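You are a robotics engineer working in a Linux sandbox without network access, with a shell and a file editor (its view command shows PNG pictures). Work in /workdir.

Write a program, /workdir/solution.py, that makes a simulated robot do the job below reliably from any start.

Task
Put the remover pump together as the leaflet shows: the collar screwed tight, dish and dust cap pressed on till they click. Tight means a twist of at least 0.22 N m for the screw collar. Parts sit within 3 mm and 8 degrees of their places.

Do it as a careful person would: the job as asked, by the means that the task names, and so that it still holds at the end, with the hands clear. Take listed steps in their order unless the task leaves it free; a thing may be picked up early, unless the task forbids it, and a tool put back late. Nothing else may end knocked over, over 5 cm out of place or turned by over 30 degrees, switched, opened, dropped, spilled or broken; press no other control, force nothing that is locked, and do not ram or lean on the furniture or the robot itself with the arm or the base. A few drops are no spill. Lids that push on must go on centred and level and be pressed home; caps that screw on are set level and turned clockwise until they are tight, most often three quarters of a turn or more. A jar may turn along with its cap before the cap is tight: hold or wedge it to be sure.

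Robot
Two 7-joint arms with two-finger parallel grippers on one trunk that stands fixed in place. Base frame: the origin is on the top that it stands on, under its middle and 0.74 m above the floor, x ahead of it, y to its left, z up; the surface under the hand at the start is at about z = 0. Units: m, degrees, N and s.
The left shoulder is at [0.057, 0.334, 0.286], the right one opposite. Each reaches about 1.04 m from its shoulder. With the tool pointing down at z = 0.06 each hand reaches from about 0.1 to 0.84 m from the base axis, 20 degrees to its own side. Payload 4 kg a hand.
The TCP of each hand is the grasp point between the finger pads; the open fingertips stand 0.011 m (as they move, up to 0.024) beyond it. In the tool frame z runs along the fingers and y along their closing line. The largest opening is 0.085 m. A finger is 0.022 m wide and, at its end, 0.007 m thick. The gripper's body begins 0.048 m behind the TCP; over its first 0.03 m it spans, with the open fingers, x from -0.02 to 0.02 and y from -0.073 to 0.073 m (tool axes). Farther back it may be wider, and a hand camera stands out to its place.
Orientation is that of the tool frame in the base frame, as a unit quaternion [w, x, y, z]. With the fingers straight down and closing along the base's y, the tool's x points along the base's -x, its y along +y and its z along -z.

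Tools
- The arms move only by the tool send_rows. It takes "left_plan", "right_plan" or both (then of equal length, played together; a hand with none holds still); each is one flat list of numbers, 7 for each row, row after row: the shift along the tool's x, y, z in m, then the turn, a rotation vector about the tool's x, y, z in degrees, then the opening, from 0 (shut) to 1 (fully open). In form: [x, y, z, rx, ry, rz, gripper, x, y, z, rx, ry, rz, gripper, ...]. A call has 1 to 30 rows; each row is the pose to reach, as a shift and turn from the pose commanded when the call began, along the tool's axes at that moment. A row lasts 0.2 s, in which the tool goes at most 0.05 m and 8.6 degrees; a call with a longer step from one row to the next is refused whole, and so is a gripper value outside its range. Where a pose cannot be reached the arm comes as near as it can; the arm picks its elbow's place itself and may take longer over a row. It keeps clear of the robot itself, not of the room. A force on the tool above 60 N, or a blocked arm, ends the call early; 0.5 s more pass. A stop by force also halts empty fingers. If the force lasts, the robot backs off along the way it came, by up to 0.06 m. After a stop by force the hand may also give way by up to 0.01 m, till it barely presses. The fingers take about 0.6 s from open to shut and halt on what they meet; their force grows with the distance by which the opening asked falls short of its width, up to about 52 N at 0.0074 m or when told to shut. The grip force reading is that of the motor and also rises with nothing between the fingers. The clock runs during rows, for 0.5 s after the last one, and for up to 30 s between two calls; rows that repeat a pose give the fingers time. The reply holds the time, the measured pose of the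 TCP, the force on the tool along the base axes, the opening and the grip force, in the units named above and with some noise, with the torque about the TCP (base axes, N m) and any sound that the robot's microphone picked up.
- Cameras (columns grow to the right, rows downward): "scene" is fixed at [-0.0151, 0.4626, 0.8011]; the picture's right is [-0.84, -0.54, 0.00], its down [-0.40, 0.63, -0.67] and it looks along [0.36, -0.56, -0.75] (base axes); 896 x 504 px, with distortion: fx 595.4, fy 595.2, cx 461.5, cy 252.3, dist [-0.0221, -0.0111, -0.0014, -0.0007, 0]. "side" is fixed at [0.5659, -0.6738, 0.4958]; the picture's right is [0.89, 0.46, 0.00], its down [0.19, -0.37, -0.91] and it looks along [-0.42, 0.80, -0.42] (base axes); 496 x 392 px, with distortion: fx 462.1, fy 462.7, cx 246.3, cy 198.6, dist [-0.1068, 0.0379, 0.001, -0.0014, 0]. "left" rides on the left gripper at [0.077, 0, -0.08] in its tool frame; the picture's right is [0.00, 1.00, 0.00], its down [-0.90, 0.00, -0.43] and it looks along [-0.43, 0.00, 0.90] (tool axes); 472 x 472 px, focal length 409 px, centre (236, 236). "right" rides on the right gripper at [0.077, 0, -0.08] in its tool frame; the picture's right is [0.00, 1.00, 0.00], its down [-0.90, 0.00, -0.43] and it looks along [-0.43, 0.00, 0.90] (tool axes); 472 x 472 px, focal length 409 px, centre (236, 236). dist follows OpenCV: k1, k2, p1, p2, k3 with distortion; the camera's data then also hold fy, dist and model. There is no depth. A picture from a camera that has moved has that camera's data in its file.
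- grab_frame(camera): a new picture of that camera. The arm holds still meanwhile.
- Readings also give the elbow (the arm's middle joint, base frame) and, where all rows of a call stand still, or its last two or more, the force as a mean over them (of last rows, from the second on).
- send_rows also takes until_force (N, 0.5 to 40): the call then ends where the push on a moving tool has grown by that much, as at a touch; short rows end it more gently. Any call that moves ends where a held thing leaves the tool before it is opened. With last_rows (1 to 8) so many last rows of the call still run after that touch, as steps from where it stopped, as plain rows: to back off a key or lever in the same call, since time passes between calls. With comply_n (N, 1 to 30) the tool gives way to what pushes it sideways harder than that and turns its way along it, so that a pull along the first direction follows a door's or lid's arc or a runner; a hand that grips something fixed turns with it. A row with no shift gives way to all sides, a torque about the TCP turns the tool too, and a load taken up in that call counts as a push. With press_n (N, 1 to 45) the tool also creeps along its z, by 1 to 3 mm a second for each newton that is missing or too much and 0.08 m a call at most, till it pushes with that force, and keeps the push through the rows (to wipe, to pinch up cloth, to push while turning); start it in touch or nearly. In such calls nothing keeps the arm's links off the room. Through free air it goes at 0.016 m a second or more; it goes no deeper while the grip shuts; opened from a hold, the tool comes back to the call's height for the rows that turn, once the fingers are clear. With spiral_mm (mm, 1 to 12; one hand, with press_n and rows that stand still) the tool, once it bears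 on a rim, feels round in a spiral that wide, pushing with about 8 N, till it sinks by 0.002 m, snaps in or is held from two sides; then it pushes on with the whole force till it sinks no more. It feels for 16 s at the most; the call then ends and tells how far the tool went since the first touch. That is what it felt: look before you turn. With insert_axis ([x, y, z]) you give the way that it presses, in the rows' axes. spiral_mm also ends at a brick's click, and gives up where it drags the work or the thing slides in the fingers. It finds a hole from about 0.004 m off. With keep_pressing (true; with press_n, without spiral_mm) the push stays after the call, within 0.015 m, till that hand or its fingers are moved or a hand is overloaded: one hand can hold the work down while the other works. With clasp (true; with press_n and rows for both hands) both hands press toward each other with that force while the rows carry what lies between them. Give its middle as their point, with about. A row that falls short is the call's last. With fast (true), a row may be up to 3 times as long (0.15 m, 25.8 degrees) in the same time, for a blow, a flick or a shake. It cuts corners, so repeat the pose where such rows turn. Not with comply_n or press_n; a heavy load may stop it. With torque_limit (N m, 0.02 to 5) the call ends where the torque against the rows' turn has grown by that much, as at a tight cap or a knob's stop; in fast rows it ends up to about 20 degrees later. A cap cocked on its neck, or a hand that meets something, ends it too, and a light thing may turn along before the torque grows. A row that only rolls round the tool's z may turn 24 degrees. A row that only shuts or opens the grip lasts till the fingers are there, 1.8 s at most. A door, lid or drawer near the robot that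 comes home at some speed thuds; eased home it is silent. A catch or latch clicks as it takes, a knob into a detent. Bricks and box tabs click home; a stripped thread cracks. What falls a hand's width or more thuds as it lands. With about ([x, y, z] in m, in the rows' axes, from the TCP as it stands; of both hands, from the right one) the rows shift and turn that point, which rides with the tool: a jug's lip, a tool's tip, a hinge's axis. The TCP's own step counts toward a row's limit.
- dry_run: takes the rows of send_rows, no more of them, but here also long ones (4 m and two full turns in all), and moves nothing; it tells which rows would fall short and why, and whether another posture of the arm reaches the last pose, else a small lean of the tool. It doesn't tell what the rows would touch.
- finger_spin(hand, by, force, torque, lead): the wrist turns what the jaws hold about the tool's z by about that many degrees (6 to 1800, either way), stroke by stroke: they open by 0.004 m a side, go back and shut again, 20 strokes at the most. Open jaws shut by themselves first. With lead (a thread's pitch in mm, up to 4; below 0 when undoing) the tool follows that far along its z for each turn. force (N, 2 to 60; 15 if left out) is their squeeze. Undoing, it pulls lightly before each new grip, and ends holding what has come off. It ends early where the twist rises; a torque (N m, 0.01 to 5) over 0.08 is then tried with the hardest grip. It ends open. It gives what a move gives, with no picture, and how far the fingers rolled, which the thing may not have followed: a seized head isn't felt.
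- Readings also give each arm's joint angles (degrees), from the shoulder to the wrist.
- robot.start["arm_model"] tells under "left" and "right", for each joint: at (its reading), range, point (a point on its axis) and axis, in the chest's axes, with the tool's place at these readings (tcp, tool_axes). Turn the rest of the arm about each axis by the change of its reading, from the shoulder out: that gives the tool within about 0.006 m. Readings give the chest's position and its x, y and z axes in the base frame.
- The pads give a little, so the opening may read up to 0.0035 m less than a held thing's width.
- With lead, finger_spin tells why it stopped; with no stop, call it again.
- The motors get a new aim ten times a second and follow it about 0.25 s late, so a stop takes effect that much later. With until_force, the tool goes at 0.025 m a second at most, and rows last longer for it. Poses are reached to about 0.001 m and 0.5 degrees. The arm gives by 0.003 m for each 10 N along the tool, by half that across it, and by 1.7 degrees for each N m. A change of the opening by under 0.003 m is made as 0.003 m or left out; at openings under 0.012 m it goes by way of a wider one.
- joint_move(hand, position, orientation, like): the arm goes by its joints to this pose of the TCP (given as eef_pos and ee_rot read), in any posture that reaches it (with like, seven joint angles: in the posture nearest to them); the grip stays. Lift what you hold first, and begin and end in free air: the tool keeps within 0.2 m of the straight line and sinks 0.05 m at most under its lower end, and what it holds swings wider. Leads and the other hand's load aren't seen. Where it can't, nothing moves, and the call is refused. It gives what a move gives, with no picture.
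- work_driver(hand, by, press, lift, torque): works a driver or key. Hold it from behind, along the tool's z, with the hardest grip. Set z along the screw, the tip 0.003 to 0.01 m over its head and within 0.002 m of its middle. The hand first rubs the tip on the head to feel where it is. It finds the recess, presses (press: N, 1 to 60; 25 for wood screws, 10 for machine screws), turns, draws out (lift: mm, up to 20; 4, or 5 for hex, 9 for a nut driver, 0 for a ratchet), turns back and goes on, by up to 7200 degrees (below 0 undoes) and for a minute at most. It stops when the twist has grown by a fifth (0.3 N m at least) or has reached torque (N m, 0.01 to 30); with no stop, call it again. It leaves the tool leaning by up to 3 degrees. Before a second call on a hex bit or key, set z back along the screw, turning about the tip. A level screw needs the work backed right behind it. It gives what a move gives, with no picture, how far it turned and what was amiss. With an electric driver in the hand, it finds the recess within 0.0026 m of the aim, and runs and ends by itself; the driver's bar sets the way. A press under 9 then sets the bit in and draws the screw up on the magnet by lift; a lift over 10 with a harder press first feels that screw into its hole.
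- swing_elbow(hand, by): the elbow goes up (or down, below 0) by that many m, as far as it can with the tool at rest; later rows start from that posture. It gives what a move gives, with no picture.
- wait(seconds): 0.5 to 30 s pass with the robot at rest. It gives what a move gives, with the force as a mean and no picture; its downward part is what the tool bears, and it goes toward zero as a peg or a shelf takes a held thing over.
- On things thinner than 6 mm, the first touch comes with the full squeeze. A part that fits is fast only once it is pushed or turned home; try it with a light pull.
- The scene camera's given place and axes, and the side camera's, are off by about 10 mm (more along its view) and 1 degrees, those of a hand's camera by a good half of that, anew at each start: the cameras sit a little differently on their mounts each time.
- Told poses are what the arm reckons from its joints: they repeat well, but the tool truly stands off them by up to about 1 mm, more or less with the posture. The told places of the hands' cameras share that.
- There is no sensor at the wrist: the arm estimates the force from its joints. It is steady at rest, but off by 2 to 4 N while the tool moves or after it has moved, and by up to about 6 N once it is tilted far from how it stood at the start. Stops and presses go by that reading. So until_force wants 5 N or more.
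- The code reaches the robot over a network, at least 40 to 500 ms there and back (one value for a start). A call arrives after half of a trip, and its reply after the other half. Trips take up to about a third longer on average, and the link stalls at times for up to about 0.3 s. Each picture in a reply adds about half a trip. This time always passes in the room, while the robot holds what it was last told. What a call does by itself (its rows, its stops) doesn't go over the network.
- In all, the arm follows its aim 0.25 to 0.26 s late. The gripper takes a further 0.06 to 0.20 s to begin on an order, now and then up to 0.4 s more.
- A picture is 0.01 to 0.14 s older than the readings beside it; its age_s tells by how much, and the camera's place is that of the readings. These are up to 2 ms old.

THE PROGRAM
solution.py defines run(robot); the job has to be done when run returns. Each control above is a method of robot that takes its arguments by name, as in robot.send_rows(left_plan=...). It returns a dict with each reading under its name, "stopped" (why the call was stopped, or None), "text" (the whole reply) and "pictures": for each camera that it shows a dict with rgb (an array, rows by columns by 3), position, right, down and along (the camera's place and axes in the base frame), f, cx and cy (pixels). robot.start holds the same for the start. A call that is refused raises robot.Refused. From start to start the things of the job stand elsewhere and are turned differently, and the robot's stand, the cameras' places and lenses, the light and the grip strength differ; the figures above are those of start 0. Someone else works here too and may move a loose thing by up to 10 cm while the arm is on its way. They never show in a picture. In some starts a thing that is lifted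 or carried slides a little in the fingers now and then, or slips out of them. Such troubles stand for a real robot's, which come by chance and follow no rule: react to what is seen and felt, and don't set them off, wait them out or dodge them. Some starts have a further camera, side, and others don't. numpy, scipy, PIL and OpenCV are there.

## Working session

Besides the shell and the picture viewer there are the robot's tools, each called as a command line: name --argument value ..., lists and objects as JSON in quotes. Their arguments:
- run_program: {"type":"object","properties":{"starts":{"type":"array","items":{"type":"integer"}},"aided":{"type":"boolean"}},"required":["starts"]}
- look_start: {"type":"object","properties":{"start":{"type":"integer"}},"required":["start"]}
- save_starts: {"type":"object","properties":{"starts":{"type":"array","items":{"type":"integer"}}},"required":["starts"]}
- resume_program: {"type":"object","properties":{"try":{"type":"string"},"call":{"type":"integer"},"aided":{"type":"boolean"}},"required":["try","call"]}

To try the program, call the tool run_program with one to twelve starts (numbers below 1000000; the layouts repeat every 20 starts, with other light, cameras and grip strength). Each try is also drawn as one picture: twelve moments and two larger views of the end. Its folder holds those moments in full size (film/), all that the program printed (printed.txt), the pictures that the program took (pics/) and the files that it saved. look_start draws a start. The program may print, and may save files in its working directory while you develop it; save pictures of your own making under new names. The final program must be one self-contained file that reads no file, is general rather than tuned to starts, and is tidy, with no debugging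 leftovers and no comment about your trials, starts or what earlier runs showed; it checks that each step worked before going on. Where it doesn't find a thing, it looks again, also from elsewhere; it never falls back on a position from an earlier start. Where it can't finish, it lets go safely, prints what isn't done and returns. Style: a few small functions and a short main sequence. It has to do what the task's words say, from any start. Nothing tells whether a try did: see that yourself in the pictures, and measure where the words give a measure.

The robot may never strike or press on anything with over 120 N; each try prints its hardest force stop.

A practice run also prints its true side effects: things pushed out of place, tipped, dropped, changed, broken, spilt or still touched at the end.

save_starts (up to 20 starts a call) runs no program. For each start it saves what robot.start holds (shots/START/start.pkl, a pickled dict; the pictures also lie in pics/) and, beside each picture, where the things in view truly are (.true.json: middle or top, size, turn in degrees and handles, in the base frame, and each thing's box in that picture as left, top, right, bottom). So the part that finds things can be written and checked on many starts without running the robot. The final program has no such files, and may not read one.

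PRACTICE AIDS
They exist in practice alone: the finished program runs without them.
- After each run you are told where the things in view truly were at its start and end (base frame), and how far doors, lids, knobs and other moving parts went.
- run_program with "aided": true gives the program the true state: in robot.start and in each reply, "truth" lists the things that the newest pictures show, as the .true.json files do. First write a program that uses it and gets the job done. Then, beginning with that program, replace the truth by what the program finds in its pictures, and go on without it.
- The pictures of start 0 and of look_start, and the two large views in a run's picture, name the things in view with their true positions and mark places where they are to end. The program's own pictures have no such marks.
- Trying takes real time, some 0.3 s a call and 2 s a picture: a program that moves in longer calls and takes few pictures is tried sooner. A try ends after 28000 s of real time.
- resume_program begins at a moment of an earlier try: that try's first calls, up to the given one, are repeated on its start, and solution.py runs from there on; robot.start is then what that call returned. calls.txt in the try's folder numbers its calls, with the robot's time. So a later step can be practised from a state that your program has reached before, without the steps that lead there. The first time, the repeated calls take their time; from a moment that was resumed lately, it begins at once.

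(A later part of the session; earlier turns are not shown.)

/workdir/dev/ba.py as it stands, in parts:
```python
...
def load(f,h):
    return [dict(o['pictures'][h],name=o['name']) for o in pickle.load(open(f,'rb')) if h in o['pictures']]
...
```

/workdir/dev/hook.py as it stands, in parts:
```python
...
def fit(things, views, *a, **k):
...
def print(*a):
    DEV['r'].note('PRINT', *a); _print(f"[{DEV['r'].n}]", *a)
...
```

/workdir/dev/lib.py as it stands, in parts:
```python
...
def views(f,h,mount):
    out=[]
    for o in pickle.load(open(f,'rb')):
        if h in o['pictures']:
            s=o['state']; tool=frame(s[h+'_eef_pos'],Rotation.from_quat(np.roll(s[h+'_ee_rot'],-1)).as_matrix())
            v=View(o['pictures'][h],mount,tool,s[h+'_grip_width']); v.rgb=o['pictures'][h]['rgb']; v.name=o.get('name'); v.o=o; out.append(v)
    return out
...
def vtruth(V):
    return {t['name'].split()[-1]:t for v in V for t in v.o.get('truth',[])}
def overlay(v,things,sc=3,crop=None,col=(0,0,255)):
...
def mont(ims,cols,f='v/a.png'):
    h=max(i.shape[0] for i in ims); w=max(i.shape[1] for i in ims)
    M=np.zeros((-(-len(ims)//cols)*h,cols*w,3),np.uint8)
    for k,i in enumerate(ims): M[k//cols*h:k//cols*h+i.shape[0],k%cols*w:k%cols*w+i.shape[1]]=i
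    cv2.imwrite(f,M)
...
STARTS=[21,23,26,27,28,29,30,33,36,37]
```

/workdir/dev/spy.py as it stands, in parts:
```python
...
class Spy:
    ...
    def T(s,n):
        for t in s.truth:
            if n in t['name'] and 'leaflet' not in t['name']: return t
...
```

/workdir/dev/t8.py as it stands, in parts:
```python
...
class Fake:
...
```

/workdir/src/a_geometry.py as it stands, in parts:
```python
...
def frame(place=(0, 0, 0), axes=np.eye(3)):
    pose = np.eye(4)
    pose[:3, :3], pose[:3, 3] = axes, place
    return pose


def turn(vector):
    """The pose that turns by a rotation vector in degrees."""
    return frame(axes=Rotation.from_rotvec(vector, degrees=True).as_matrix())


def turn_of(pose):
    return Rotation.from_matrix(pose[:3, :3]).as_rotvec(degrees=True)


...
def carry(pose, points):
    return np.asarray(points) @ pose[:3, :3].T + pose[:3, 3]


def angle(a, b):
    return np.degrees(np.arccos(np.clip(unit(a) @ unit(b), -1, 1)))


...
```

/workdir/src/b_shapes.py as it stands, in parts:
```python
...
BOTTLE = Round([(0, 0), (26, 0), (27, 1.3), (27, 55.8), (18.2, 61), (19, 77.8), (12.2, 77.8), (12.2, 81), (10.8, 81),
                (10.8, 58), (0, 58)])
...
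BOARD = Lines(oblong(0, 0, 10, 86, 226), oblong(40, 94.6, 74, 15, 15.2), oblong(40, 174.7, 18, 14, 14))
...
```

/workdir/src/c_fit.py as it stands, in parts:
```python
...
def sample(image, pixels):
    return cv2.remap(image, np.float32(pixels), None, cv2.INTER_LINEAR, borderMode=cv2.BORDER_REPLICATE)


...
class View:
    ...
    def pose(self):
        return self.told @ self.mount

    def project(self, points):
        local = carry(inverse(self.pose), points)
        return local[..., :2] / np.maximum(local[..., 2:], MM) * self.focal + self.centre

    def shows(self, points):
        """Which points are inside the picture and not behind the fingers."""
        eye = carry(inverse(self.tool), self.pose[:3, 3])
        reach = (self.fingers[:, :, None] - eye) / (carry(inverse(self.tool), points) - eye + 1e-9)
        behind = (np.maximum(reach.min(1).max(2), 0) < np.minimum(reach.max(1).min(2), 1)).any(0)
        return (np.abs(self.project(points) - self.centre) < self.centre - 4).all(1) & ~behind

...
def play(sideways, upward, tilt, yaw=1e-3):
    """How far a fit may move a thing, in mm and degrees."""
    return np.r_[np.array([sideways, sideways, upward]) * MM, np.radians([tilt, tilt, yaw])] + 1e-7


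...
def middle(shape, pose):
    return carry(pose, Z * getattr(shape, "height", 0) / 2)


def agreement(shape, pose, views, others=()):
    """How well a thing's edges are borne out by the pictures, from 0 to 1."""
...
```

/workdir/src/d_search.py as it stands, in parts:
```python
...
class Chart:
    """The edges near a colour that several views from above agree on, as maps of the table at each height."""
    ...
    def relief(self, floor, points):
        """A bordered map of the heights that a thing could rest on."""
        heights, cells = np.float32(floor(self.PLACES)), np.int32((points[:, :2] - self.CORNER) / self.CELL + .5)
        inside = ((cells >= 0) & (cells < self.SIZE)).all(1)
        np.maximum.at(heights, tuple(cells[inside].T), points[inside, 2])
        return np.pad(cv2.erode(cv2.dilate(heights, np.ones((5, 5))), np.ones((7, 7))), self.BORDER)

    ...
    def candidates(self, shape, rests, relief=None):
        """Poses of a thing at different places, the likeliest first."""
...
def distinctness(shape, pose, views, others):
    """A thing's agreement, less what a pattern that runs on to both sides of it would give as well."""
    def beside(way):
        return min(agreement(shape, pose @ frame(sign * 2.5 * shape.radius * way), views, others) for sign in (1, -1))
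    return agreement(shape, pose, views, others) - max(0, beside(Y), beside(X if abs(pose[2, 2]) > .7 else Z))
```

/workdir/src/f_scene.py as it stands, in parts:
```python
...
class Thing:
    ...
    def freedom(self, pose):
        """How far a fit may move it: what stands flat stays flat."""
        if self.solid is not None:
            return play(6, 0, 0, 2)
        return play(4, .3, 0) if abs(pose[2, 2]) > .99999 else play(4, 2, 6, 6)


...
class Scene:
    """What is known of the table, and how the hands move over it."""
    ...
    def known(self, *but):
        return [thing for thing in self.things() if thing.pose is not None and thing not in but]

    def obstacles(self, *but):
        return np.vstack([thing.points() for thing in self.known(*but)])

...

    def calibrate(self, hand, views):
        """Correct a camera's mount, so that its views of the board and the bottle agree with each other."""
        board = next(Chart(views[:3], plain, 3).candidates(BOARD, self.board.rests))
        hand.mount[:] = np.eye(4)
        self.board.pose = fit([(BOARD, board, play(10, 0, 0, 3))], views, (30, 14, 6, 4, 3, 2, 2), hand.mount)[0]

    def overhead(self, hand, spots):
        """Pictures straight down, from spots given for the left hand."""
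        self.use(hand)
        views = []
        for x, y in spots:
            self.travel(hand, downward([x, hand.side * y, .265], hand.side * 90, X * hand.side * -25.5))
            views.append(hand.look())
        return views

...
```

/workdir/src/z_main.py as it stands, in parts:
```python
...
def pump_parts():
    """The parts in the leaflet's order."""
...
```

```bash
cd /workdir && cat dev/lib.py dev/t8.py dev/hook.py dev/spy.py dev/build.sh; ls runs | tail -30; ls dev
```

```text
import glob,pickle,json,sys,time
for _f in sorted(glob.glob('/workdir/src/[a-y]_*.py')): exec(compile(open(_f).read(),_f,'exec'))
def views(f,h,mount):
    out=[]
    for o in pickle.load(open(f,'rb')):
        if h in o['pictures']:
            s=o['state']; tool=frame(s[h+'_eef_pos'],Rotation.from_quat(np.roll(s[h+'_ee_rot'],-1)).as_matrix())
            v=View(o['pictures'][h],mount,tool,s[h+'_grip_width']); v.rgb=o['pictures'][h]['rgb']; v.name=o.get('name'); v.o=o; out.append(v)
    return out
def truth(s):
    T={}
    for f in glob.glob(f'/workdir/shots/{s%20}/pics/*.true.json'):
        for t in json.load(open(f))['things']: T[t['name'].split()[-1]]=t
    return T
def vtruth(V):
    return {t['name'].split()[-1]:t for v in V for t in v.o.get('truth',[])}
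def overlay(v,things,sc=3,crop=None,col=(0,0,255)):
    im=cv2.resize(v.rgb[...,::-1],None,fx=sc,fy=sc,interpolation=cv2.INTER_CUBIC)
    for k,(sh,pose) in enumerate(things):
        _,px,_=v.outline(sh,pose,things[:k]+things[k+1:])
        for p in px: cv2.circle(im,tuple(int(x) for x in ((p+.5)*sc-.5)*16),12,col,-1,cv2.LINE_AA,4)
    if crop is not None:
        c,r=crop; c=np.int32((v.project(np.array(c))+.5)*sc); r=int(r*sc)
        im=cv2.copyMakeBorder(im,2000,2000,2000,2000,0); c=np.clip(c,-1000,2400)+2000; im=im[c[1]-r:c[1]+r,c[0]-r:c[0]+r].copy()
    cv2.putText(im,str(v.name),(3,14),0,.5,(0,255,255)); return im
def mont(ims,cols,f='v/a.png'):
    h=max(i.shape[0] for i in ims); w=max(i.shape[1] for i in ims)
    M=np.zeros((-(-len(ims)//cols)*h,cols*w,3),np.uint8)
    for k,i in enumerate(ims): M[k//cols*h:k//cols*h+i.shape[0],k%cols*w:k%cols*w+i.shape[1]]=i
    cv2.imwrite(f,M)
np.set_printoptions(precision=2,suppress=True,linewidth=170)
STARTS=[21,23,26,27,28,29,30,33,36,37]
exec(open('dev/lib.py').read()); exec(open('src/z_main.py').read())
class Fake:
    def __init__(s): s.start=pickle.load(open('shots/0/start.pkl','rb'))
    def dry_run(s,**k): return {'text':''}
cal=pickle.load(open('dev/cal.pkl','rb'))
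def surveyed(s):
    sc=Scene(Fake(),pump_parts()); seen={}
    for h in sc.hands:
        h.aim=h.rest
        seen[h]=views(f'runs/022_start{s}/log.pkl',h.name,h.mount); sc.calibrate(h,seen[h])
    A=sum(seen.values(),[]); m0=[h.mount.copy() for h in sc.hands]; t0=time.time(); sc.update(A); t1=time.time()
    for h in sc.hands: fit([(t.shape,t.pose,t.freedom(t.pose)) for t in sc.known()],seen[h],mount=h.mount)
    print(s,'%.0fs %.0fs'%(t1-t0,time.time()-t1),[((h.mount-m)[:3,3]*1e3,(h.mount-cal[s,h.name][0])[:3,3]*1e3) for h,m in zip(sc.hands,m0)])
    return sc,A
if __name__=='__main__':
  for s in STARTS[int(sys.argv[1])::2]:
    sc,A=surveyed(s); T=vtruth(A); out=[]
    for t in sc.things():
        if t.pose is None: out.append(t.name+' NONE'); continue
        n=t.name.split()[-1]; c=carry(t.pose,X*.096) if n=='leaflet' else middle(t.shape,t.pose); e=(c-T[n]['centre'])*1e3
        out.append('%s %.1f/%.2f'%(n,np.linalg.norm(e[:2] if t.solid is not None else e),(distinctness if t.solid is None else agreement)(t.shape,t.pose,A,[(o.shape,o.pose) for o in sc.known(t)])))
    print('   ',' '.join(out))
    pickle.dump(([h.mount for h in sc.hands],[t.pose for t in sc.things()]),open(f'dev/sc{s}.pkl','wb'))


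# ---- development only
import os, traceback
_run, _fit, _agreement, _sight, _best = run, fit, agreement, sight, Scene.best
DEV = {}
def _names(sh):
    for n, s in dict(board=BOARD, leaflet=LEAFLET, seal=SEAL, barrel=BARREL, spring=SPRING, plunger=PLUNGER, collar=COLLAR, dish=DISH, cap=CAP).items():
        if s is sh: return n
    return 'bottle'
def _err(sh, p):
    n = _names(sh); r = DEV['r']
    t = r.truth and n not in ('board', 'leaflet') and r.T(n)
    if not t: return ''
    c = middle(BOTTLE if n == 'bottle' else sh, p)
    return f" err={np.round((c - t['centre']) * 1e3, 1).tolist()} true_tilt={t['tilt']}"
def _draw(views, things, tag):
    ims = []
    for v in views[-2:]:
        im = cv2.resize(v.rgb[..., ::-1], None, fx=1.5, fy=1.5, interpolation=cv2.INTER_CUBIC)
        for k, (sh, pose) in enumerate(things):
            for p in v.outline(sh, pose, things[:k] + things[k + 1:])[1]:
                cv2.circle(im, tuple(int(x) for x in ((p + .5) * 1.5 - .5) * 16), 12, (0, 0, 255) if k == 0 else (0, 255, 255), -1, cv2.LINE_AA, 4)
        cv2.putText(im, f'{v.n} {tag}', (3, 18), 0, .6, (255, 0, 255), 2); ims.append(im)
    cv2.imwrite(f'o{views[-1].n:03d}_{tag}.jpg', np.hstack(ims))
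def fit(things, views, *a, **k):
    out = _fit(things, views, *a, **k); who = sys._getframe(1).f_code.co_name
    if who in ('measure', 'sight'):
        placed = [(t[0], p) for t, p in zip(things, out)]
        for i, (sh, p) in enumerate(placed):
            DEV['r'].note(who, _names(sh), np.round(p[:3, 3] * 1e3, 1).tolist(), 'tilt %.1f' % angle(p[:3, 2], Z), 'moved', np.round((p - things[i][1])[:3, 3] * 1e3, 1).tolist(), 'agr %.2f' % _agreement(sh, p, views, placed[:i] + placed[i + 1:]), _err(sh, p))
        if len(views) <= 2:
            _draw(views, placed, _names(placed[-1][0]))
            DEV['fits'].append(dict(who=who, views=[v.n for v in views], mount=views[-1].mount.copy(), things=[(_names(t[0]), getattr(t[0], 'sections', None), t[1], t[2], p) for t, p in zip(things, out)]))
    return out
_look = Hand.look
def look(self):
    v = _look(self); v.rgb = DEV['r'].log[-1]['pictures'][self.name]['rgb']; v.n = DEV['r'].n; return v
Hand.look = look
_search = Scene.search
def search(self, thing, views):
    t = time.process_time(); _search(self, thing, views)
    DEV['r'].note('search', thing.name, '%.1fs' % (time.process_time() - t), *(('NOT FOUND',) if thing.pose is None else (np.round(thing.pose[:3, 3] * 1e3, 1).tolist(), 'tilt %.0f' % angle(thing.pose[:3, 2], Z), 'agr %.2f' % _agreement(thing.shape, thing.pose, views), _err(thing.shape, thing.pose))))
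Scene.search = search
def best(self, options, obstacles, back):
    t = time.process_time(); o = _best(self, options, obstacles, back); h = o.hand
    DEV['r'].note('best', sys._getframe(1).f_code.co_name, len(options), h.name, 'cost %.1f strain %.1f' % (o.cost, h.strain(o.tool)), 'span %.2f' % np.linalg.norm(h.wrist(o.tool)), np.round(np.hstack(h.posture(o.tool))).tolist(), 'gaps', np.round(np.minimum(gaps(o.tool, o.opening, obstacles), .099) * 1e3).astype(int).tolist(), o.grip and o.grip.pitch, '%.1fs' % (time.process_time() - t))
    return o
Scene.best = best
_print = print
def print(*a):
    DEV['r'].note('PRINT', *a); _print(f"[{DEV['r'].n}]", *a)
_init = Scene.__init__
def init(self, *a):
    _init(self, *a); DEV['scene'] = self
Scene.__init__ = init
def run(robot):
    DEV['r'] = r = Spy(robot); DEV['fits'] = []
    try: _run(r)
    except Exception: _print(traceback.format_exc()[-900:])
    finally:
        r.save(); pickle.dump(dict(fits=DEV['fits'], mounts={h.name: h.mount for h in DEV['scene'].hands}), open('fits.pkl', 'wb'))


# ---- development only
import pickle, sys, time, builtins
np.set_printoptions(precision=2,suppress=True,linewidth=200)
class Spy:
    def __init__(s,robot):
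        s.r=robot; s.start=robot.start; s.Refused=robot.Refused; s.log=[]; s.last=robot.start; s.f=open('trace.txt','w'); s.n=0
        s.truth=robot.start.get('truth'); s.tag=''
    def T(s,n):
        for t in s.truth:
            if n in t['name'] and 'leaflet' not in t['name']: return t
    def note(s,*a):
        builtins.print('##',*a,file=s.f); s.f.flush()
    def __getattr__(s,name):
        def f(**kw):
            o=getattr(s.r,name)(**kw); s.n+=1
            if 'truth' in o: s.truth=o['truth']
            if name=='grab_frame':
                o['state']={k:v for k,v in s.last.items() if k!='pictures'}; o['name']=f'{s.n}{s.tag}'; s.log.append(o)
                s.f.write(f'{s.n} picture {kw["camera"]} {s.tag}\n')
            elif 'time' in o:
                s.last=o; h=kw.get('hand') or ('left' if 'left_plan' in kw else 'right')
                std=('time','left_','right_','chest','left joints','right joints')
                extra=[l for l in o['text'].split('\n') if not l.startswith(std)]
                opt={k:v for k,v in kw.items() if not k.endswith('_plan') and k not in('hand','position','orientation','like')}
                s.f.write(f"{s.n} {h[0]} t={o['time']} p={np.round(np.array(o[h+'_eef_pos'])*1e3,1).tolist()} F={o[h+'_force']} M={o[h+'_moment']} w={o[h+'_grip_width']*1e3:.1f}/{o[h+'_grip_force']} {opt or ''} {extra or ''} q={[int(x) for x in o[h+'_joint angles']]}\n".replace(', ',' '))
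            else: s.f.write(f"{s.n} {name} {o['text']}\n")
            s.f.flush(); return o
        return f
    def save(s): pickle.dump(s.log,open('log.pkl','wb'))
#!/bin/bash
cd /workdir
if [ "$1" = final ]; then cat src/[a-z]_*.py > solution.py; else cat src/[a-z]_*.py dev/spy.py dev/hook.py $1 > solution.py; fi
python3 -c "compile(open('solution.py').read(),'s','exec')" && wc -l solution.py
005_start0
005_start3
005_start6
005_start8
006_start0
007_start0
008_start0
009_start0
010_start0
011_start0
012_start0
013_start0
014_start0
015_start0
016_start0
017_start0
018_start0
019_start0
020_start0
021_start0
022_start21
022_start23
022_start26
022_start27
022_start28
022_start29
022_start30
022_start33
022_start36
022_start37
M0_left.npy
M0_right.npy
ba.py
base0.py
base1.py
build.sh
cal.pkl
e1.py
e2.py
e3.py
e4.py
hook.py
lib.py
m0_left.npy
m0_right.npy
mont.py
pics.py
rect.py
s1.py
sc21.pkl
sc23.pkl
sc26.pkl
sc27.pkl
sc28.pkl
sc29.pkl
sc30.pkl
sc33.pkl
sc36.pkl
sc37.pkl
spy.py
t1.py
t2.py
t3.py
t4.py
t5.py
t6.py
t7.py
t8.py
x0.py
x1.py
x2.py
x3.py
x4.py
x5.py
x6.py
x7.py
x8.py
x9.py
```

```bash
cd /workdir && cat dev/t3.py; cat dev/s1.py; cat dev/pics.py; cat runs/022_start21/trace.txt | cut -c1-200 | head -40
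```

```text
exec(open('dev/lib.py').read())
out={}
for s in STARTS:
    for h in('left','right'):
        t0=time.time(); m=np.eye(4); V=views(f'runs/022_start{s}/log.pkl',h,m); T=vtruth(V)
        C=Chart(V[:3],3)
        board=C.candidates(BOARD,[turn(Z*a) for a in range(-24,25,2)])[0]
        bottle=C.candidates(BOTTLE,[frame(Z*.01)])[0]
        e0=board[:2,3]*1e3-np.array(T['board']['centre'][:2])*1e3; b0=bottle[:2,3]*1e3-np.array(T['bottle']['centre'][:2])*1e3
        board,bottle=fit([(BOARD,board,play(10,0,0,3)),(BOTTLE,bottle,play(10,0,0))],V,(30,14,6,4,3,2,2,1.5),m)
        print(s,h[0],e0,b0,'|',board[:2,3]*1e3-np.array(T['board']['centre'][:2])*1e3,bottle[:2,3]*1e3-np.array(T['bottle']['centre'][:2])*1e3,'%.2f %.2f'%(agreement(BOARD,board,V),agreement(BOTTLE,bottle,V)),m[:3,3]*1e3,turn_of(m),'%.1fs'%(time.time()-t0))
        out[s,h]=m,board,bottle
pickle.dump(out,open('dev/cal.pkl','wb'))
def park(h):
    g=downward([.3,h.side*.62,.34],h.side*160)
    h.call('joint_move',hand=h.name,position=g[:3,3].tolist(),orientation=np.roll(Rotation.from_matrix(g[:3,:3]).as_quat(),1).tolist(),like=[-50,8,0,100,0,70,70]); h.aim=g
def run(robot):
    r=Spy(robot); rd=dict(robot.start); hands=Hand(r,'left',rd),Hand(r,'right',rd)
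    for h in hands:
        h.send([frame(Z*.04*k)@h.aim for k in (1,2)])
        try: park(h)
        except robot.Refused as e: print('refused',e)
    for h in hands:
        s=h.side
        for x,y in ((.31,.385),(.34,.25),(.30,.115)):
            h.move(downward([x,s*y,.265],s*90,[-s*25.5,0,0])); h.look()
        for x,yaw in ((.27,0),(.34,180)):
            h.move(downward([x,s*.05,.2],s*yaw)); h.look()
        h.move(downward([.3,s*.62,.34],s*160))
    r.save()
import sys,pickle,cv2,numpy as np
d,cols,sc=sys.argv[1],int(sys.argv[2]),float(sys.argv[3]); sel=sys.argv[4:]
L=pickle.load(open(d+'/log.pkl','rb')); ims=[]
import re
for o in L:
    n=int(re.match(r'\d+',o['name']).group())
    if sel and not any(int(s.split('-')[0])<=n<=int(s.split('-')[-1]) for s in sel): continue
    for c,p in o['pictures'].items():
        im=cv2.resize(p['rgb'][...,::-1],(int(472*sc),int(472*sc*p['rgb'].shape[0]/p['rgb'].shape[1])),interpolation=cv2.INTER_AREA if sc<1 else cv2.INTER_CUBIC); cv2.putText(im,o['name']+' '+c[0],(3,14),0,.5,(0,0,255)); ims.append(im)
h=w=int(472*sc); M=np.zeros((-(-len(ims)//cols)*h,cols*w,3),np.uint8)
for k,i in enumerate(ims): M[k//cols*h:k//cols*h+i.shape[0],k%cols*w:k%cols*w+i.shape[1]]=i
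cv2.imwrite('/workdir/v/a.png',M)
1 l t=1.0 p=[479.8 254.8 408.9] F=[0.1 -1.9 -1.3] M=[0.39 0.03 0.04] w=85.1/0.0   q=[-27 26 -64 68 23 99 148]
2 l t=5.7 p=[299.5 619.7 339.6] F=[1.1 -1.9 2.6] M=[0.37 0.11 0.04] w=85.1/0.0   q=[-54 9 -4 90 0 80 69]
3 r t=6.7 p=[367.2 -84.7 446.1] F=[1.3 2.5 -0.4] M=[-0.34 0.16 -0.02] w=85.1/0.0   q=[25 12 -18 67 3 100 137]
4 r t=10.9 p=[299.7 -620.2 340.2] F=[0.8 2.1 0.3] M=[-0.24 0.27 0.1] w=85.1/0.0   q=[-49 9 1 90 0 80 70]
5 l t=13.8 p=[309.7 384.6 264.7] F=[0.6 -1.5 1.3] M=[0.31 -0.03 0.03] w=85.1/0.0   q=[-51 6 -16 114 -19 75 133]
6 picture left 
7 l t=15.6 p=[339.9 249.6 264.8] F=[-0.6 -1.7 -0.2] M=[0.26 -0.01 0.03] w=85.1/0.1   q=[-36 3 -26 118 -26 66 112]
8 picture left 
9 l t=17.1 p=[299.0 114.8 265.3] F=[1.0 -1.0 1.1] M=[0.19 0.09 -0.02] w=85.1/0.1   q=[-22 -1 -39 122 -31 55 89]
10 picture left 
11 l t=20.8 p=[271.1 50.0 199.8] F=[1.2 0.2 1.0] M=[-0.02 0.21 -0.01] w=85.1/0.0   q=[11 21 -54 111 21 56 104]
12 picture left 
13 l t=25.5 p=[334.0 49.4 200.4] F=[-0.8 0.1 0.0] M=[0.03 -0.11 0.13] w=85.1/0.0   q=[34 19 -13 105 5 56 -34]
14 l t=26.5 p=[340.2 49.8 199.7] F=[-1.0 -0.6 0.7] M=[0.14 -0.12 0.02] w=85.1/0.1   q=[37 19 -9 105 3 56 -48]
15 picture left 
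16 l t=30.7 p=[300.5 619.1 340.4] F=[0.7 -0.9 0.3] M=[0.19 0.19 0.07] w=85.1/0.1   q=[-20 9 35 91 -5 80 77]
17 r t=33.7 p=[309.9 -384.2 264.7] F=[0.5 2.1 0.2] M=[-0.28 -0.04 0.02] w=85.1/0.1   q=[-46 6 -10 114 -19 75 133]
18 picture right 
19 r t=35.2 p=[339.7 -249.9 265.2] F=[0.7 1.1 -0.1] M=[-0.37 0.13 -0.03] w=85.1/0.1   q=[-31 2 -21 118 -26 66 112]
20 picture right 
21 r t=36.7 p=[299.7 -114.6 265.7] F=[0.2 1.8 0.3] M=[-0.32 0.1 0.04] w=85.1/0.0   q=[-17 -1 -34 122 -30 55 89]
22 picture right 
23 r t=40.3 p=[269.8 -49.5 200.0] F=[0.9 2.4 0.1] M=[-0.28 0.29 0.14] w=85.1/0.1   q=[14 19 -49 112 18 55 107]
24 picture right 
25 r t=45.0 p=[333.6 -49.4 200.4] F=[-0.1 1.8 0.8] M=[-0.35 0.08 -0.01] w=85.1/0.1   q=[37 18 -10 105 3 56 -33]
26 r t=46.0 p=[340.4 -49.8 200.5] F=[-0.5 3.0 1.0] M=[-0.49 0.07 -0.02] w=85.1/0.1   q=[39 18 -6 104 2 56 -47]
27 picture right 
28 r t=50.2 p=[300.3 -619.1 340.7] F=[-1.1 2.0 -0.2] M=[-0.34 -0.16 -0.08] w=85.1/0.1   q=[-18 9 39 91 -6 81 77]
```

View /workdir/start0/pics/000_scene.png

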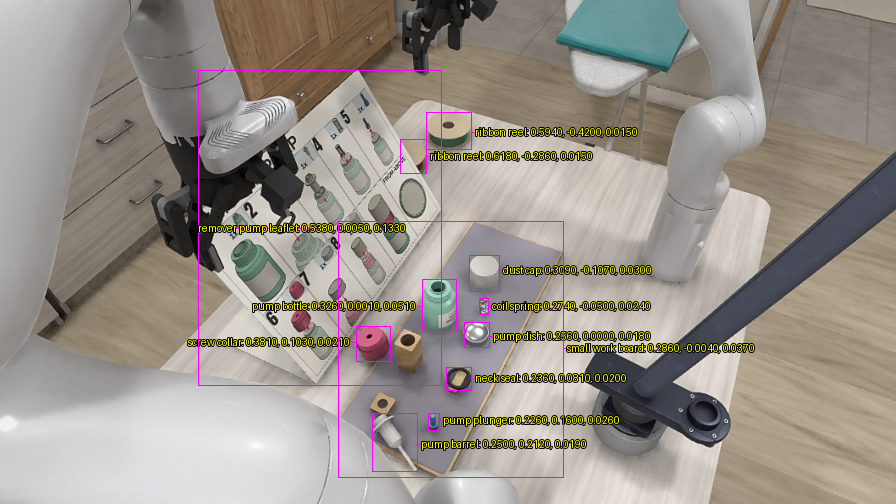

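```bash
cd /workdir && python3 - <<'E'
import re
s=open('src/f_scene.py').read()
old=s[s.index("    def calibrate(self"):s.index("    def overhead(")]
new='''    def calibrate(self, hand, views):
        """Correct a camera's mount, so that its views of the board and the bottle agree with each other."""
        hand.mount[:] = np.eye(4)
        board = next(Chart(views[:3], plain, 3).candidates(BOARD, self.board.rests))
        bottle = next(Chart(views[:3], green, 3).candidates(BOTTLE, [frame(Z * .01)]))
        things = [(BOARD, board, play(10, 0, 0, 3)), (BOTTLE, bottle, play(10, 0, 0))]
        self.board.pose, self.bottle.pose = fit(things, views, (30, 14, 6, 4, 3, 2, 2, 1.5), hand.mount)

'''
s=s.replace(old,new)
open('src/f_scene.py','w').write(s)
E
(python3 dev/t8.py 0 > /tmp/a0 2>&1 & python3 dev/t8.py 1 > /tmp/a1 2>&1; wait); cat /tmp/a0 /tmp/a1
```

```text
21 24s 4s [(array([-0.11,  0.47, -0.14]), array([-0.03,  0.48, -0.17])), (array([ 0.06, -0.57,  0.12]), array([ 0.48, -1.06,  0.21]))]
    board 0.3/0.85 bottle 0.7/0.67 leaflet 2.1/0.73 collar 1.3/0.66 seal 0.5/0.74 plunger 0.5/0.58 cap 0.5/0.75 barrel 0.8/0.55 dish 0.6/0.76 spring 0.5/0.47
26 24s 4s [(array([-0.01,  0.51, -0.06]), array([ 0.05,  0.44, -0.14])), (array([-0.62,  0.91, -0.73]), array([-0.72,  0.76, -0.96]))]
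    board 0.6/0.86 bottle 0.3/0.68 leaflet 1.1/0.65 collar 0.6/0.70 seal 0.6/0.78 plunger 0.1/0.60 cap 0.8/0.67 barrel 1.2/0.58 dish 0.6/0.74 spring 242.3/0.38
28 23s 3s [(array([-0.02, -0.12, -0.13]), array([-0.03, -0.1 , -0.25])), (array([-0.34, -0.14, -0.16]), array([-0.38, -0.12, -0.24]))]
    board 0.6/0.85 bottle 0.9/0.65 leaflet 1.5/0.59 collar 1.2/0.73 seal 0.6/0.73 plunger 1.5/0.46 cap 0.9/0.69 barrel 1.3/0.70 dish 1.4/0.66 spring 1.1/0.41
30 24s 5s [(array([ 0.05,  0.07, -0.08]), array([ 0.05,  0.04, -0.13])), (array([-0.03, -0.2 ,  0.05]), array([ 0.07, -0.15,  0.02]))]
    board 1.1/0.84 bottle 1.0/0.66 leaflet 1.4/0.63 collar 1.7/0.74 seal 0.8/0.72 plunger 1.5/0.60 cap 1.3/0.67 barrel 1.1/0.62 dish 1.8/0.54 spring 1.0/0.34
36 23s 2s [(array([0.29, 0.53, 0.06]), array([0.41, 0.52, 0.06])), (array([ 3.36,  0.47, -6.28]), array([ 1.14,  0.81, -0.3 ]))]
    board 1.1/0.76 bottle 0.7/0.65 leaflet 2.2/0.73 collar 2.7/0.62 seal 0.5/0.73 plunger 1.9/0.47 cap 1.2/0.57 barrel 0.5/0.49 dish 0.9/0.77 spring 301.6/0.43
23 23s 4s [(array([-0.09,  0.32, -0.03]), array([-0.09,  0.24, -0.04])), (array([ 0.72, -0.21, -0.08]), array([ 0.91, -0.32, -0.17]))]
    board 0.8/0.85 bottle 0.7/0.67 leaflet 2.4/0.73 collar 0.7/0.72 seal 0.8/0.74 plunger 0.8/0.48 cap 0.2/0.76 barrel 1.5/0.63 dish 0.9/0.74 spring 236.3/0.47
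27 23s 4s [(array([ 0.05,  0.3 , -0.12]), array([ 0.05,  0.2 , -0.17])), (array([-0.33,  0.41,  0.16]), array([-0.34,  0.38,  0.01]))]
    board 0.9/0.85 bottle 0.4/0.70 leaflet 1.4/0.73 collar 0.6/0.75 seal 0.3/0.78 plunger 0.5/0.63 cap 0.4/0.67 barrel 1.0/0.64 dish 0.7/0.75 spring 1.2/0.43
29 22s 3s [(array([ 0.39,  0.4 , -0.86]), array([ 0.42,  0.36, -0.45])), (array([ 0.33,  0.26, -0.51]), array([-0.63,  0.43, -0.87]))]
    board 1.1/0.83 bottle 1.0/0.67 leaflet 1.3/0.68 collar 1.0/0.68 seal 0.8/0.73 plunger 1.0/0.65 cap 1.4/0.69 barrel 0.9/0.61 dish 4.9/0.41 spring 0.7/0.41
33 23s 4s [(array([-0.01,  0.19,  0.08]), array([0.02, 0.17, 0.02])), (array([-0.45,  0.26,  0.37]), array([-0.34,  0.37,  0.45]))]
    board 0.6/0.82 bottle 0.7/0.67 leaflet 2.0/0.60 collar 1.2/0.71 seal 0.8/0.73 plunger 1.2/0.59 cap 1.0/0.70 barrel 0.8/0.62 dish 1.9/0.65 spring 0.2/0.42
37 23s 2s [(array([-0.04,  0.17,  0.05]), array([ 0.03,  0.15, -0.08])), (array([-0.08, -0.04,  0.25]), array([-0.05,  0.  ,  0.29]))]
    board 0.7/0.86 bottle 1.1/0.70 leaflet 1.9/0.66 collar 1.2/0.74 seal 1.0/0.74 plunger 0.5/0.60 cap 1.1/0.73 barrel 0.5/0.61 dish 0.9/0.63 spring 429.0/0.17
```

```bash
cd /workdir && cat > dev/t9.py <<'E'
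exec(open('dev/t8.py').read().split("if __name__")[0])
def loaded(s):
    sc=Scene(Fake(),pump_parts()); ms,ps=pickle.load(open(f'dev/sc{s}.pkl','rb')); A=[]
    for h,m in zip(sc.hands,ms):
        h.aim=h.rest; h.mount[:]=m; A+=views(f'runs/022_start{s}/log.pkl',h.name,h.mount)
    for t,p in zip(sc.things(),ps): t.pose=p
    return sc,A
if __name__=='__main__':
  ims=[]
  for s in (23,26,36,37):
    sc,A=loaded(s); T=vtruth(A); t=[t for t in sc.things() if t.name=='spring'][0]
    print(s,middle(t.shape,t.pose)*1e3,angle(t.pose[:3,2],Z),np.array(T['spring']['centre'])*1e3,T['spring']['tilt'])
    for c,th in ((middle(t.shape,t.pose),[(t.shape,t.pose)]),(T['spring']['centre'],[])):
        vs=[v for v in A if v.shows(np.array([c]))[0]][:2]
        ims+=[overlay(v,th,3,(c,36)) for v in (vs*2)[:2]]
  mont(ims,4)
E
python3 dev/t9.py
```

```text
23 [377.27 325.71  14.  ] 0.0 [277. 112.  24.] 0
26 [240.76 246.06  23.99] 0.0 [347.  29.   6.] 90
36 [279.36 309.41  14.  ] 0.0 [283.   8.  24.] 0
37 [ 166.34 -300.38   16.58] 89.76771779755555 [335.  94.   7.] 90
```

View /workdir/v/a.png

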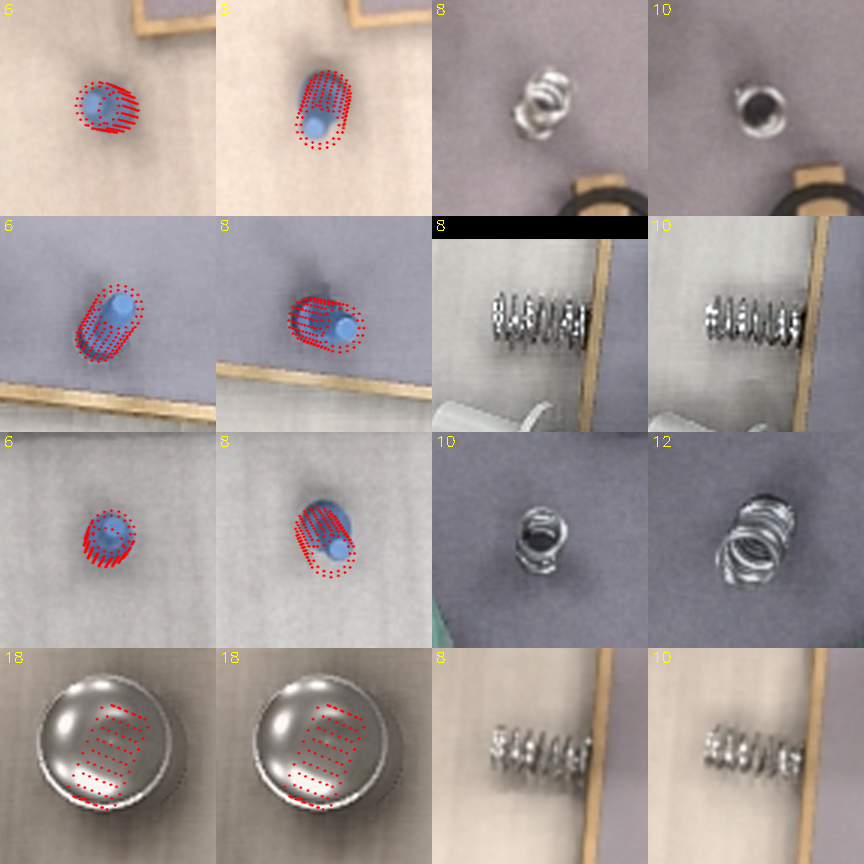

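```bash
cd /workdir && cat > dev/t10.py <<'E'
exec(open('dev/t9.py').read().split("\nif __name__")[0])
def busy(view):
    L=view.lab[...,0]; e=cv2.GaussianBlur(np.abs(L-cv2.GaussianBlur(L,(0,0),2)),(0,0),2)/(cv2.GaussianBlur(L,(0,0),8)+20)
    return e
for s in STARTS[int(sys.argv[1])::2]:
    sc,A=loaded(s); T=vtruth(A); t=[t for t in sc.things() if t.name=='spring'][0]; t.pose=None
    B=[busy(v) for v in A]
    chart=Chart([v for v in A if v.pose[2,2]<-.98],plain,1.3); rel=chart.relief(sc.floor,sc.obstacles())
    oth=[(o.shape,o.pose) for o in sc.known()]
    print(s)
    for p in itertools.islice(chart.candidates(t.shape,t.rests,rel),6):
        p=fit([(t.shape,p,t.freedom(p))],A)[0]; c=middle(t.shape,p); sk=carry(p,t.shape.skin)
        b=np.concatenate([sample(e,v.project(sk[v.shows(sk)])[None])[0] for v,e in zip(A,B) if v.shows(sk).any()])
        print('   ',np.round(c*1e3),'tilt %.0f err %.0f agr %.2f dist %.2f busy %.3f %.3f near %.0f'%(angle(p[:3,2],Z),np.linalg.norm(c-T['spring']['centre'])*1e3,agreement(t.shape,p,A,oth),distinctness(t.shape,p,A,oth),np.median(b),np.percentile(b,20),np.linalg.norm(sc.obstacles()-c,axis=1).min()*1e3))
E
(python3 dev/t10.py 0 > /tmp/a0 2>&1 & python3 dev/t10.py 1 > /tmp/a1 2>&1; wait); cat /tmp/a0 /tmp/a1
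```

```text
21
    [297. 127.  24.] tilt 0 err 0 agr 0.48 dist 0.48 busy 0.111 0.077 near 31
    [273. 345.  24.] tilt 0 err 219 agr 0.43 dist 0.41 busy 0.041 0.027 near 1
    [ 382. -486.   14.] tilt 0 err 619 agr 0.21 dist 0.21 busy 0.071 0.015 near 340
    [229. -16.  16.] tilt 94 err 158 agr 0.13 dist 0.08 busy 0.015 0.005 near 11
    [230. -27.  16.] tilt 92 err 168 agr 0.12 dist 0.07 busy 0.013 0.004 near 12
    [472.  30.  17.] tilt 92 err 200 agr 0.02 dist 0.00 busy 0.045 0.028 near 10
26
    [343.  29.   8.] tilt 95 err 4 agr 0.34 dist 0.17 busy 0.077 0.049 near 12
    [241. 246.  24.] tilt 0 err 242 agr 0.39 dist 0.39 busy 0.042 0.020 near 3
    [185. 131.  17.] tilt 86 err 192 agr 0.17 dist 0.13 busy 0.021 0.004 near 11
    [414. 129.   6.] tilt 86 err 121 agr 0.18 dist 0.07 busy 0.008 0.005 near 17
    [401. -74.  18.] tilt 92 err 117 agr 0.15 dist 0.11 busy 0.034 0.005 near 12
    [405. -60.  16.] tilt 87 err 107 agr 0.10 dist 0.05 busy 0.039 0.006 near 10
28
    [281. 198.  24.] tilt 0 err 1 agr 0.42 dist 0.41 busy 0.099 0.068 near 16
    [ 223. -193.   24.] tilt 0 err 394 agr 0.36 dist 0.36 busy 0.055 0.032 near 10
    [228. 307.  24.] tilt 0 err 122 agr 0.27 dist 0.25 busy 0.035 0.027 near 10
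    [287. 254.  16.] tilt 88 err 58 agr 0.24 dist 0.12 busy 0.022 0.010 near 10
    [285. 281.  16.] tilt 93 err 85 agr 0.29 dist 0.12 busy 0.034 0.007 near 10
    [165. 149.  16.] tilt 91 err 126 agr 0.14 dist 0.10 busy 0.016 0.007 near 14
30
    [ 381. -179.   14.] tilt 0 err 1 agr 0.34 dist 0.34 busy 0.063 0.045 near 33
    [ 321. -139.   16.] tilt 90 err 73 agr 0.23 dist 0.07 busy 0.008 0.004 near 11
    [212. 127.  24.] tilt 0 err 350 agr 0.35 dist 0.33 busy 0.037 0.023 near 3
    [ 418. -120.   17.] tilt 89 err 70 agr 0.19 dist 0.04 busy 0.031 0.012 near 12
    [260. 406.   7.] tilt 92 err 598 agr 0.36 dist 0.07 busy 0.089 0.036 near 219
    [260. 396.   7.] tilt 90 err 588 agr 0.37 dist 0.05 busy 0.055 0.029 near 209
36
    [279. 309.  14.] tilt 0 err 301 agr 0.47 dist 0.44 busy 0.033 0.025 near 1
    [283.   8.  24.] tilt 0 err 0 agr 0.42 dist 0.42 busy 0.082 0.061 near 36
    [226. -49.  16.] tilt 94 err 82 agr 0.14 dist 0.08 busy 0.013 0.005 near 12
    [464.  34.  17.] tilt 91 err 183 agr 0.03 dist -0.02 busy 0.044 0.024 near 9
    [460.  26.   7.] tilt 89 err 178 agr 0.07 dist 0.02 busy 0.031 0.008 near 9
    [467.   8.  16.] tilt 92 err 184 agr 0.01 dist -0.02 busy 0.040 0.025 near 9
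23
    [377. 326.  14.] tilt 0 err 236 agr 0.52 dist 0.47 busy 0.027 0.020 near 3
    [277. 112.  24.] tilt 0 err 0 agr 0.41 dist 0.41 busy 0.086 0.059 near 26
    [476. -16.   6.] tilt 89 err 237 agr 0.14 dist 0.10 busy 0.032 0.009 near 11
    [487. -33.  17.] tilt 87 err 255 agr 0.05 dist 0.03 busy 0.045 0.027 near 9
    [405. -42.  16.] tilt 91 err 201 agr 0.23 dist 0.09 busy 0.031 0.013 near 11
    [392. -50.  16.] tilt 90 err 199 agr 0.21 dist 0.13 busy 0.026 0.006 near 1
27
    [356. 137.  24.] tilt 0 err 1 agr 0.43 dist 0.43 busy 0.121 0.084 near 20
    [236.  79.  24.] tilt 0 err 133 agr 0.33 dist 0.33 busy 0.036 0.022 near 3
    [441.  64.  16.] tilt 89 err 112 agr 0.08 dist 0.03 busy 0.037 0.005 near 15
    [200. 143.  16.] tilt 89 err 156 agr 0.12 dist 0.06 busy 0.011 0.005 near 14
    [447. -11.  17.] tilt 90 err 173 agr 0.05 dist 0.01 busy 0.042 0.012 near 11
    [446. 138.  17.] tilt 88 err 91 agr 0.10 dist 0.02 busy 0.039 0.017 near 9
29
    [263. 210.  14.] tilt 0 err 270 agr 0.38 dist 0.36 busy 0.043 0.032 near 3
    [401. -23.  14.] tilt 0 err 1 agr 0.41 dist 0.41 busy 0.081 0.058 near 38
    [ 270. -304.   24.] tilt 0 err 311 agr 0.17 dist 0.15 busy 0.043 0.019 near 12
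    [347. 165.  16.] tilt 93 err 194 agr 0.31 dist 0.21 busy 0.020 0.007 near 10
    [348. 155.  15.] tilt 92 err 184 agr 0.32 dist 0.20 busy 0.028 0.008 near 8
    [ 274. -298.   16.] tilt 92 err 304 agr 0.25 dist 0.12 busy 0.049 0.022 near 6
33
    [202. -26.  24.] tilt 0 err 0 agr 0.41 dist 0.41 busy 0.074 0.050 near 27
    [537. -93.   6.] tilt 90 err 342 agr 0.05 dist 0.03 busy 0.040 0.006 near 149
    [211. 222.  14.] tilt 0 err 248 agr 0.33 dist 0.33 busy 0.032 0.023 near 3
    [ 219. -295.   24.] tilt 0 err 269 agr 0.13 dist 0.13 busy 0.040 0.019 near 12
    [264. 415.   7.] tilt 91 err 446 agr 0.39 dist 0.11 busy 0.068 0.032 near 193
    [ 225. -281.   17.] tilt 88 err 256 agr 0.32 dist 0.14 busy 0.055 0.023 near 2
37
    [331.  94.   6.] tilt 94 err 4 agr 0.30 dist 0.13 busy 0.070 0.048 near 11
    [261. 423.   7.] tilt 90 err 337 agr 0.33 dist 0.11 busy 0.089 0.042 near 170
    [ 166. -300.   17.] tilt 90 err 429 agr 0.27 dist 0.16 busy 0.045 0.015 near 6
    [254. 445.   7.] tilt 90 err 361 agr 0.29 dist 0.08 busy 0.044 0.036 near 193
    [327.  22.   8.] tilt 87 err 73 agr 0.28 dist 0.11 busy 0.013 0.007 near 13
    [159.  67.  16.] tilt 85 err 179 agr 0.15 dist 0.10 busy 0.022 0.004 near 11
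```

```bash
cd /workdir && cat > dev/t11.py <<'E'
exec(open('dev/lib.py').read())
cal=pickle.load(open('dev/cal.pkl','rb'))
rng=np.random.default_rng(0)
for s in STARTS[int(sys.argv[1])::2]:
    for h in('left','right'):
        m=np.eye(4); V=views(f'runs/022_start{s}/log.pkl',h,m); T=vtruth(V)
        board=next(Chart(V[:3],plain,3).candidates(BOARD,[turn(Z*a) for a in np.arange(-30,31,1.5)]))
        bottle=next(Chart(V[:3],green,3).candidates(BOTTLE,[frame(Z*.01)]))
        e0=board[:2,3]*1e3-np.array(T['board']['centre'][:2])*1e3; b0=bottle[:2,3]*1e3-np.array(T['bottle']['centre'][:2])*1e3
        out=[]
        for reaches in ((30,14,6,4,3,2),(14,6,4,3,2,2,1.5),(10,6,4,3,2,1.5)):
            board,bottle=fit([(BOARD,board,play(10,0,0,3)),(BOTTLE,bottle,play(10,0,0))],V,reaches,m)
            out+=['%.1f'%(np.linalg.norm((m-cal[s,h][0])[:3,3])*1e3),'(%.2f %.2f)'%(agreement(BOARD,board,V),agreement(BOTTLE,bottle,V))]
        print(s,h[0],np.round(e0),np.round(b0),*out,np.round(m[:3,3]*1e3),turn_of(m))
E
(python3 dev/t11.py 0 > /tmp/a0 2>&1 & python3 dev/t11.py 1 > /tmp/a1 2>&1; wait); cat /tmp/a0 /tmp/a1
```

```text
21 l [-2.  6.] [-4.  4.] 0.1 (0.81 0.70) 0.1 (0.81 0.70) 0.1 (0.81 0.70) [-5. -7. -7.] [-0.5   0.56 -0.54]
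21 r [ 0. -2.] [0. 2.] 0.8 (0.83 0.59) 0.6 (0.83 0.59) 0.6 (0.83 0.59) [0. 4. 4.] [ 0.36 -0.04 -0.35]
26 l [-5.  0.] [-4.  1.] 0.1 (0.85 0.72) 0.1 (0.85 0.72) 0.1 (0.85 0.72) [-5.  1. -6.] [ 0.14 -0.18  0.45]
26 r [ 7. -2.] [ 8. -1.] 1.3 (0.73 0.66) 2.4 (0.75 0.67) 2.4 (0.75 0.67) [ -7.  -2. -10.] [-0.49  0.25 -0.31]
28 l [5. 6.] [5. 8.] 0.1 (0.83 0.71) 0.2 (0.83 0.71) 0.2 (0.83 0.71) [  5.  -5. -11.] [-0.04 -0.12 -0.29]
28 r [-5.  4.] [-5.  6.] 0.2 (0.83 0.59) 0.1 (0.83 0.59) 0.1 (0.83 0.59) [ 5.  4. -1.] [-0.13 -0.02 -0.57]
30 l [6. 7.] [6. 8.] 0.1 (0.80 0.66) 0.1 (0.80 0.66) 0.1 (0.80 0.66) [ 3. -3. -8.] [0.16 0.6  0.04]
30 r [-8.  3.] [-8.  6.] 0.1 (0.78 0.64) 0.1 (0.78 0.64) 0.1 (0.78 0.64) [ 3.  4. -8.] [-0.5   0.57  0.59]
36 l [6. 1.] [6. 0.] 0.4 (0.79 0.69) 0.2 (0.79 0.69) 0.2 (0.79 0.69) [ 6.  1. -6.] [ 0.01 -0.04 -0.26]
36 r [ 6. -7.] [ 4. -6.] 6.3 (0.56 0.53) 6.4 (0.55 0.53) 6.4 (0.55 0.53) [-4. -6.  1.] [-0.38  0.16 -0.73]
23 l [-6.  7.] [-8.  5.] 0.1 (0.82 0.71) 0.2 (0.82 0.71) 0.2 (0.82 0.71) [-8. -8. -2.] [-0.18  0.32 -0.52]
23 r [ 4. -3.] [ 2. -7.] 0.4 (0.79 0.64) 0.4 (0.79 0.64) 0.4 (0.79 0.65) [ -2.   1. -11.] [-0.14 -0.09 -0.41]
27 l [1. 5.] [-1.  6.] 0.1 (0.78 0.73) 0.2 (0.78 0.73) 0.2 (0.78 0.73) [ -1.  -3. -11.] [ 0.18 -0.1   0.72]
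27 r [-3. -5.] [-3. -4.] 0.1 (0.67 0.64) 0.2 (0.67 0.64) 0.2 (0.67 0.64) [ 3. -3. -4.] [-0.14 -0.15  0.15]
29 l [ 0. 10.] [-2. 12.] 1.0 (0.77 0.67) 0.6 (0.80 0.68) 0.6 (0.80 0.68) [ -3.  -9. -13.] [-0.22  0.22 -0.38]
29 r [ 2. -4.] [ 2. -2.] 0.4 (0.78 0.69) 0.8 (0.78 0.68) 0.5 (0.78 0.69) [ 3. -0. -3.] [ 0.14 -0.64  0.26]
33 l [-2.  4.] [-2.  6.] 0.1 (0.81 0.64) 0.2 (0.81 0.64) 0.2 (0.81 0.64) [-0. -7. -8.] [-0.71 -0.45  0.  ]
33 r [-2. -2.] [-2.  0.] 0.2 (0.73 0.69) 0.2 (0.73 0.69) 0.2 (0.73 0.69) [-0.  3. -5.] [0.2  0.37 0.59]
37 l [-3.  0.] [-5.  0.] 0.2 (0.84 0.70) 0.1 (0.84 0.70) 0.1 (0.84 0.70) [-6. -1. -1.] [-0.32  0.37  0.14]
37 r [-1.  2.] [-1.  4.] 0.1 (0.77 0.68) 0.1 (0.77 0.68) 0.1 (0.77 0.68) [-0.  5. -1.] [-0.01  0.18 -0.17]
```

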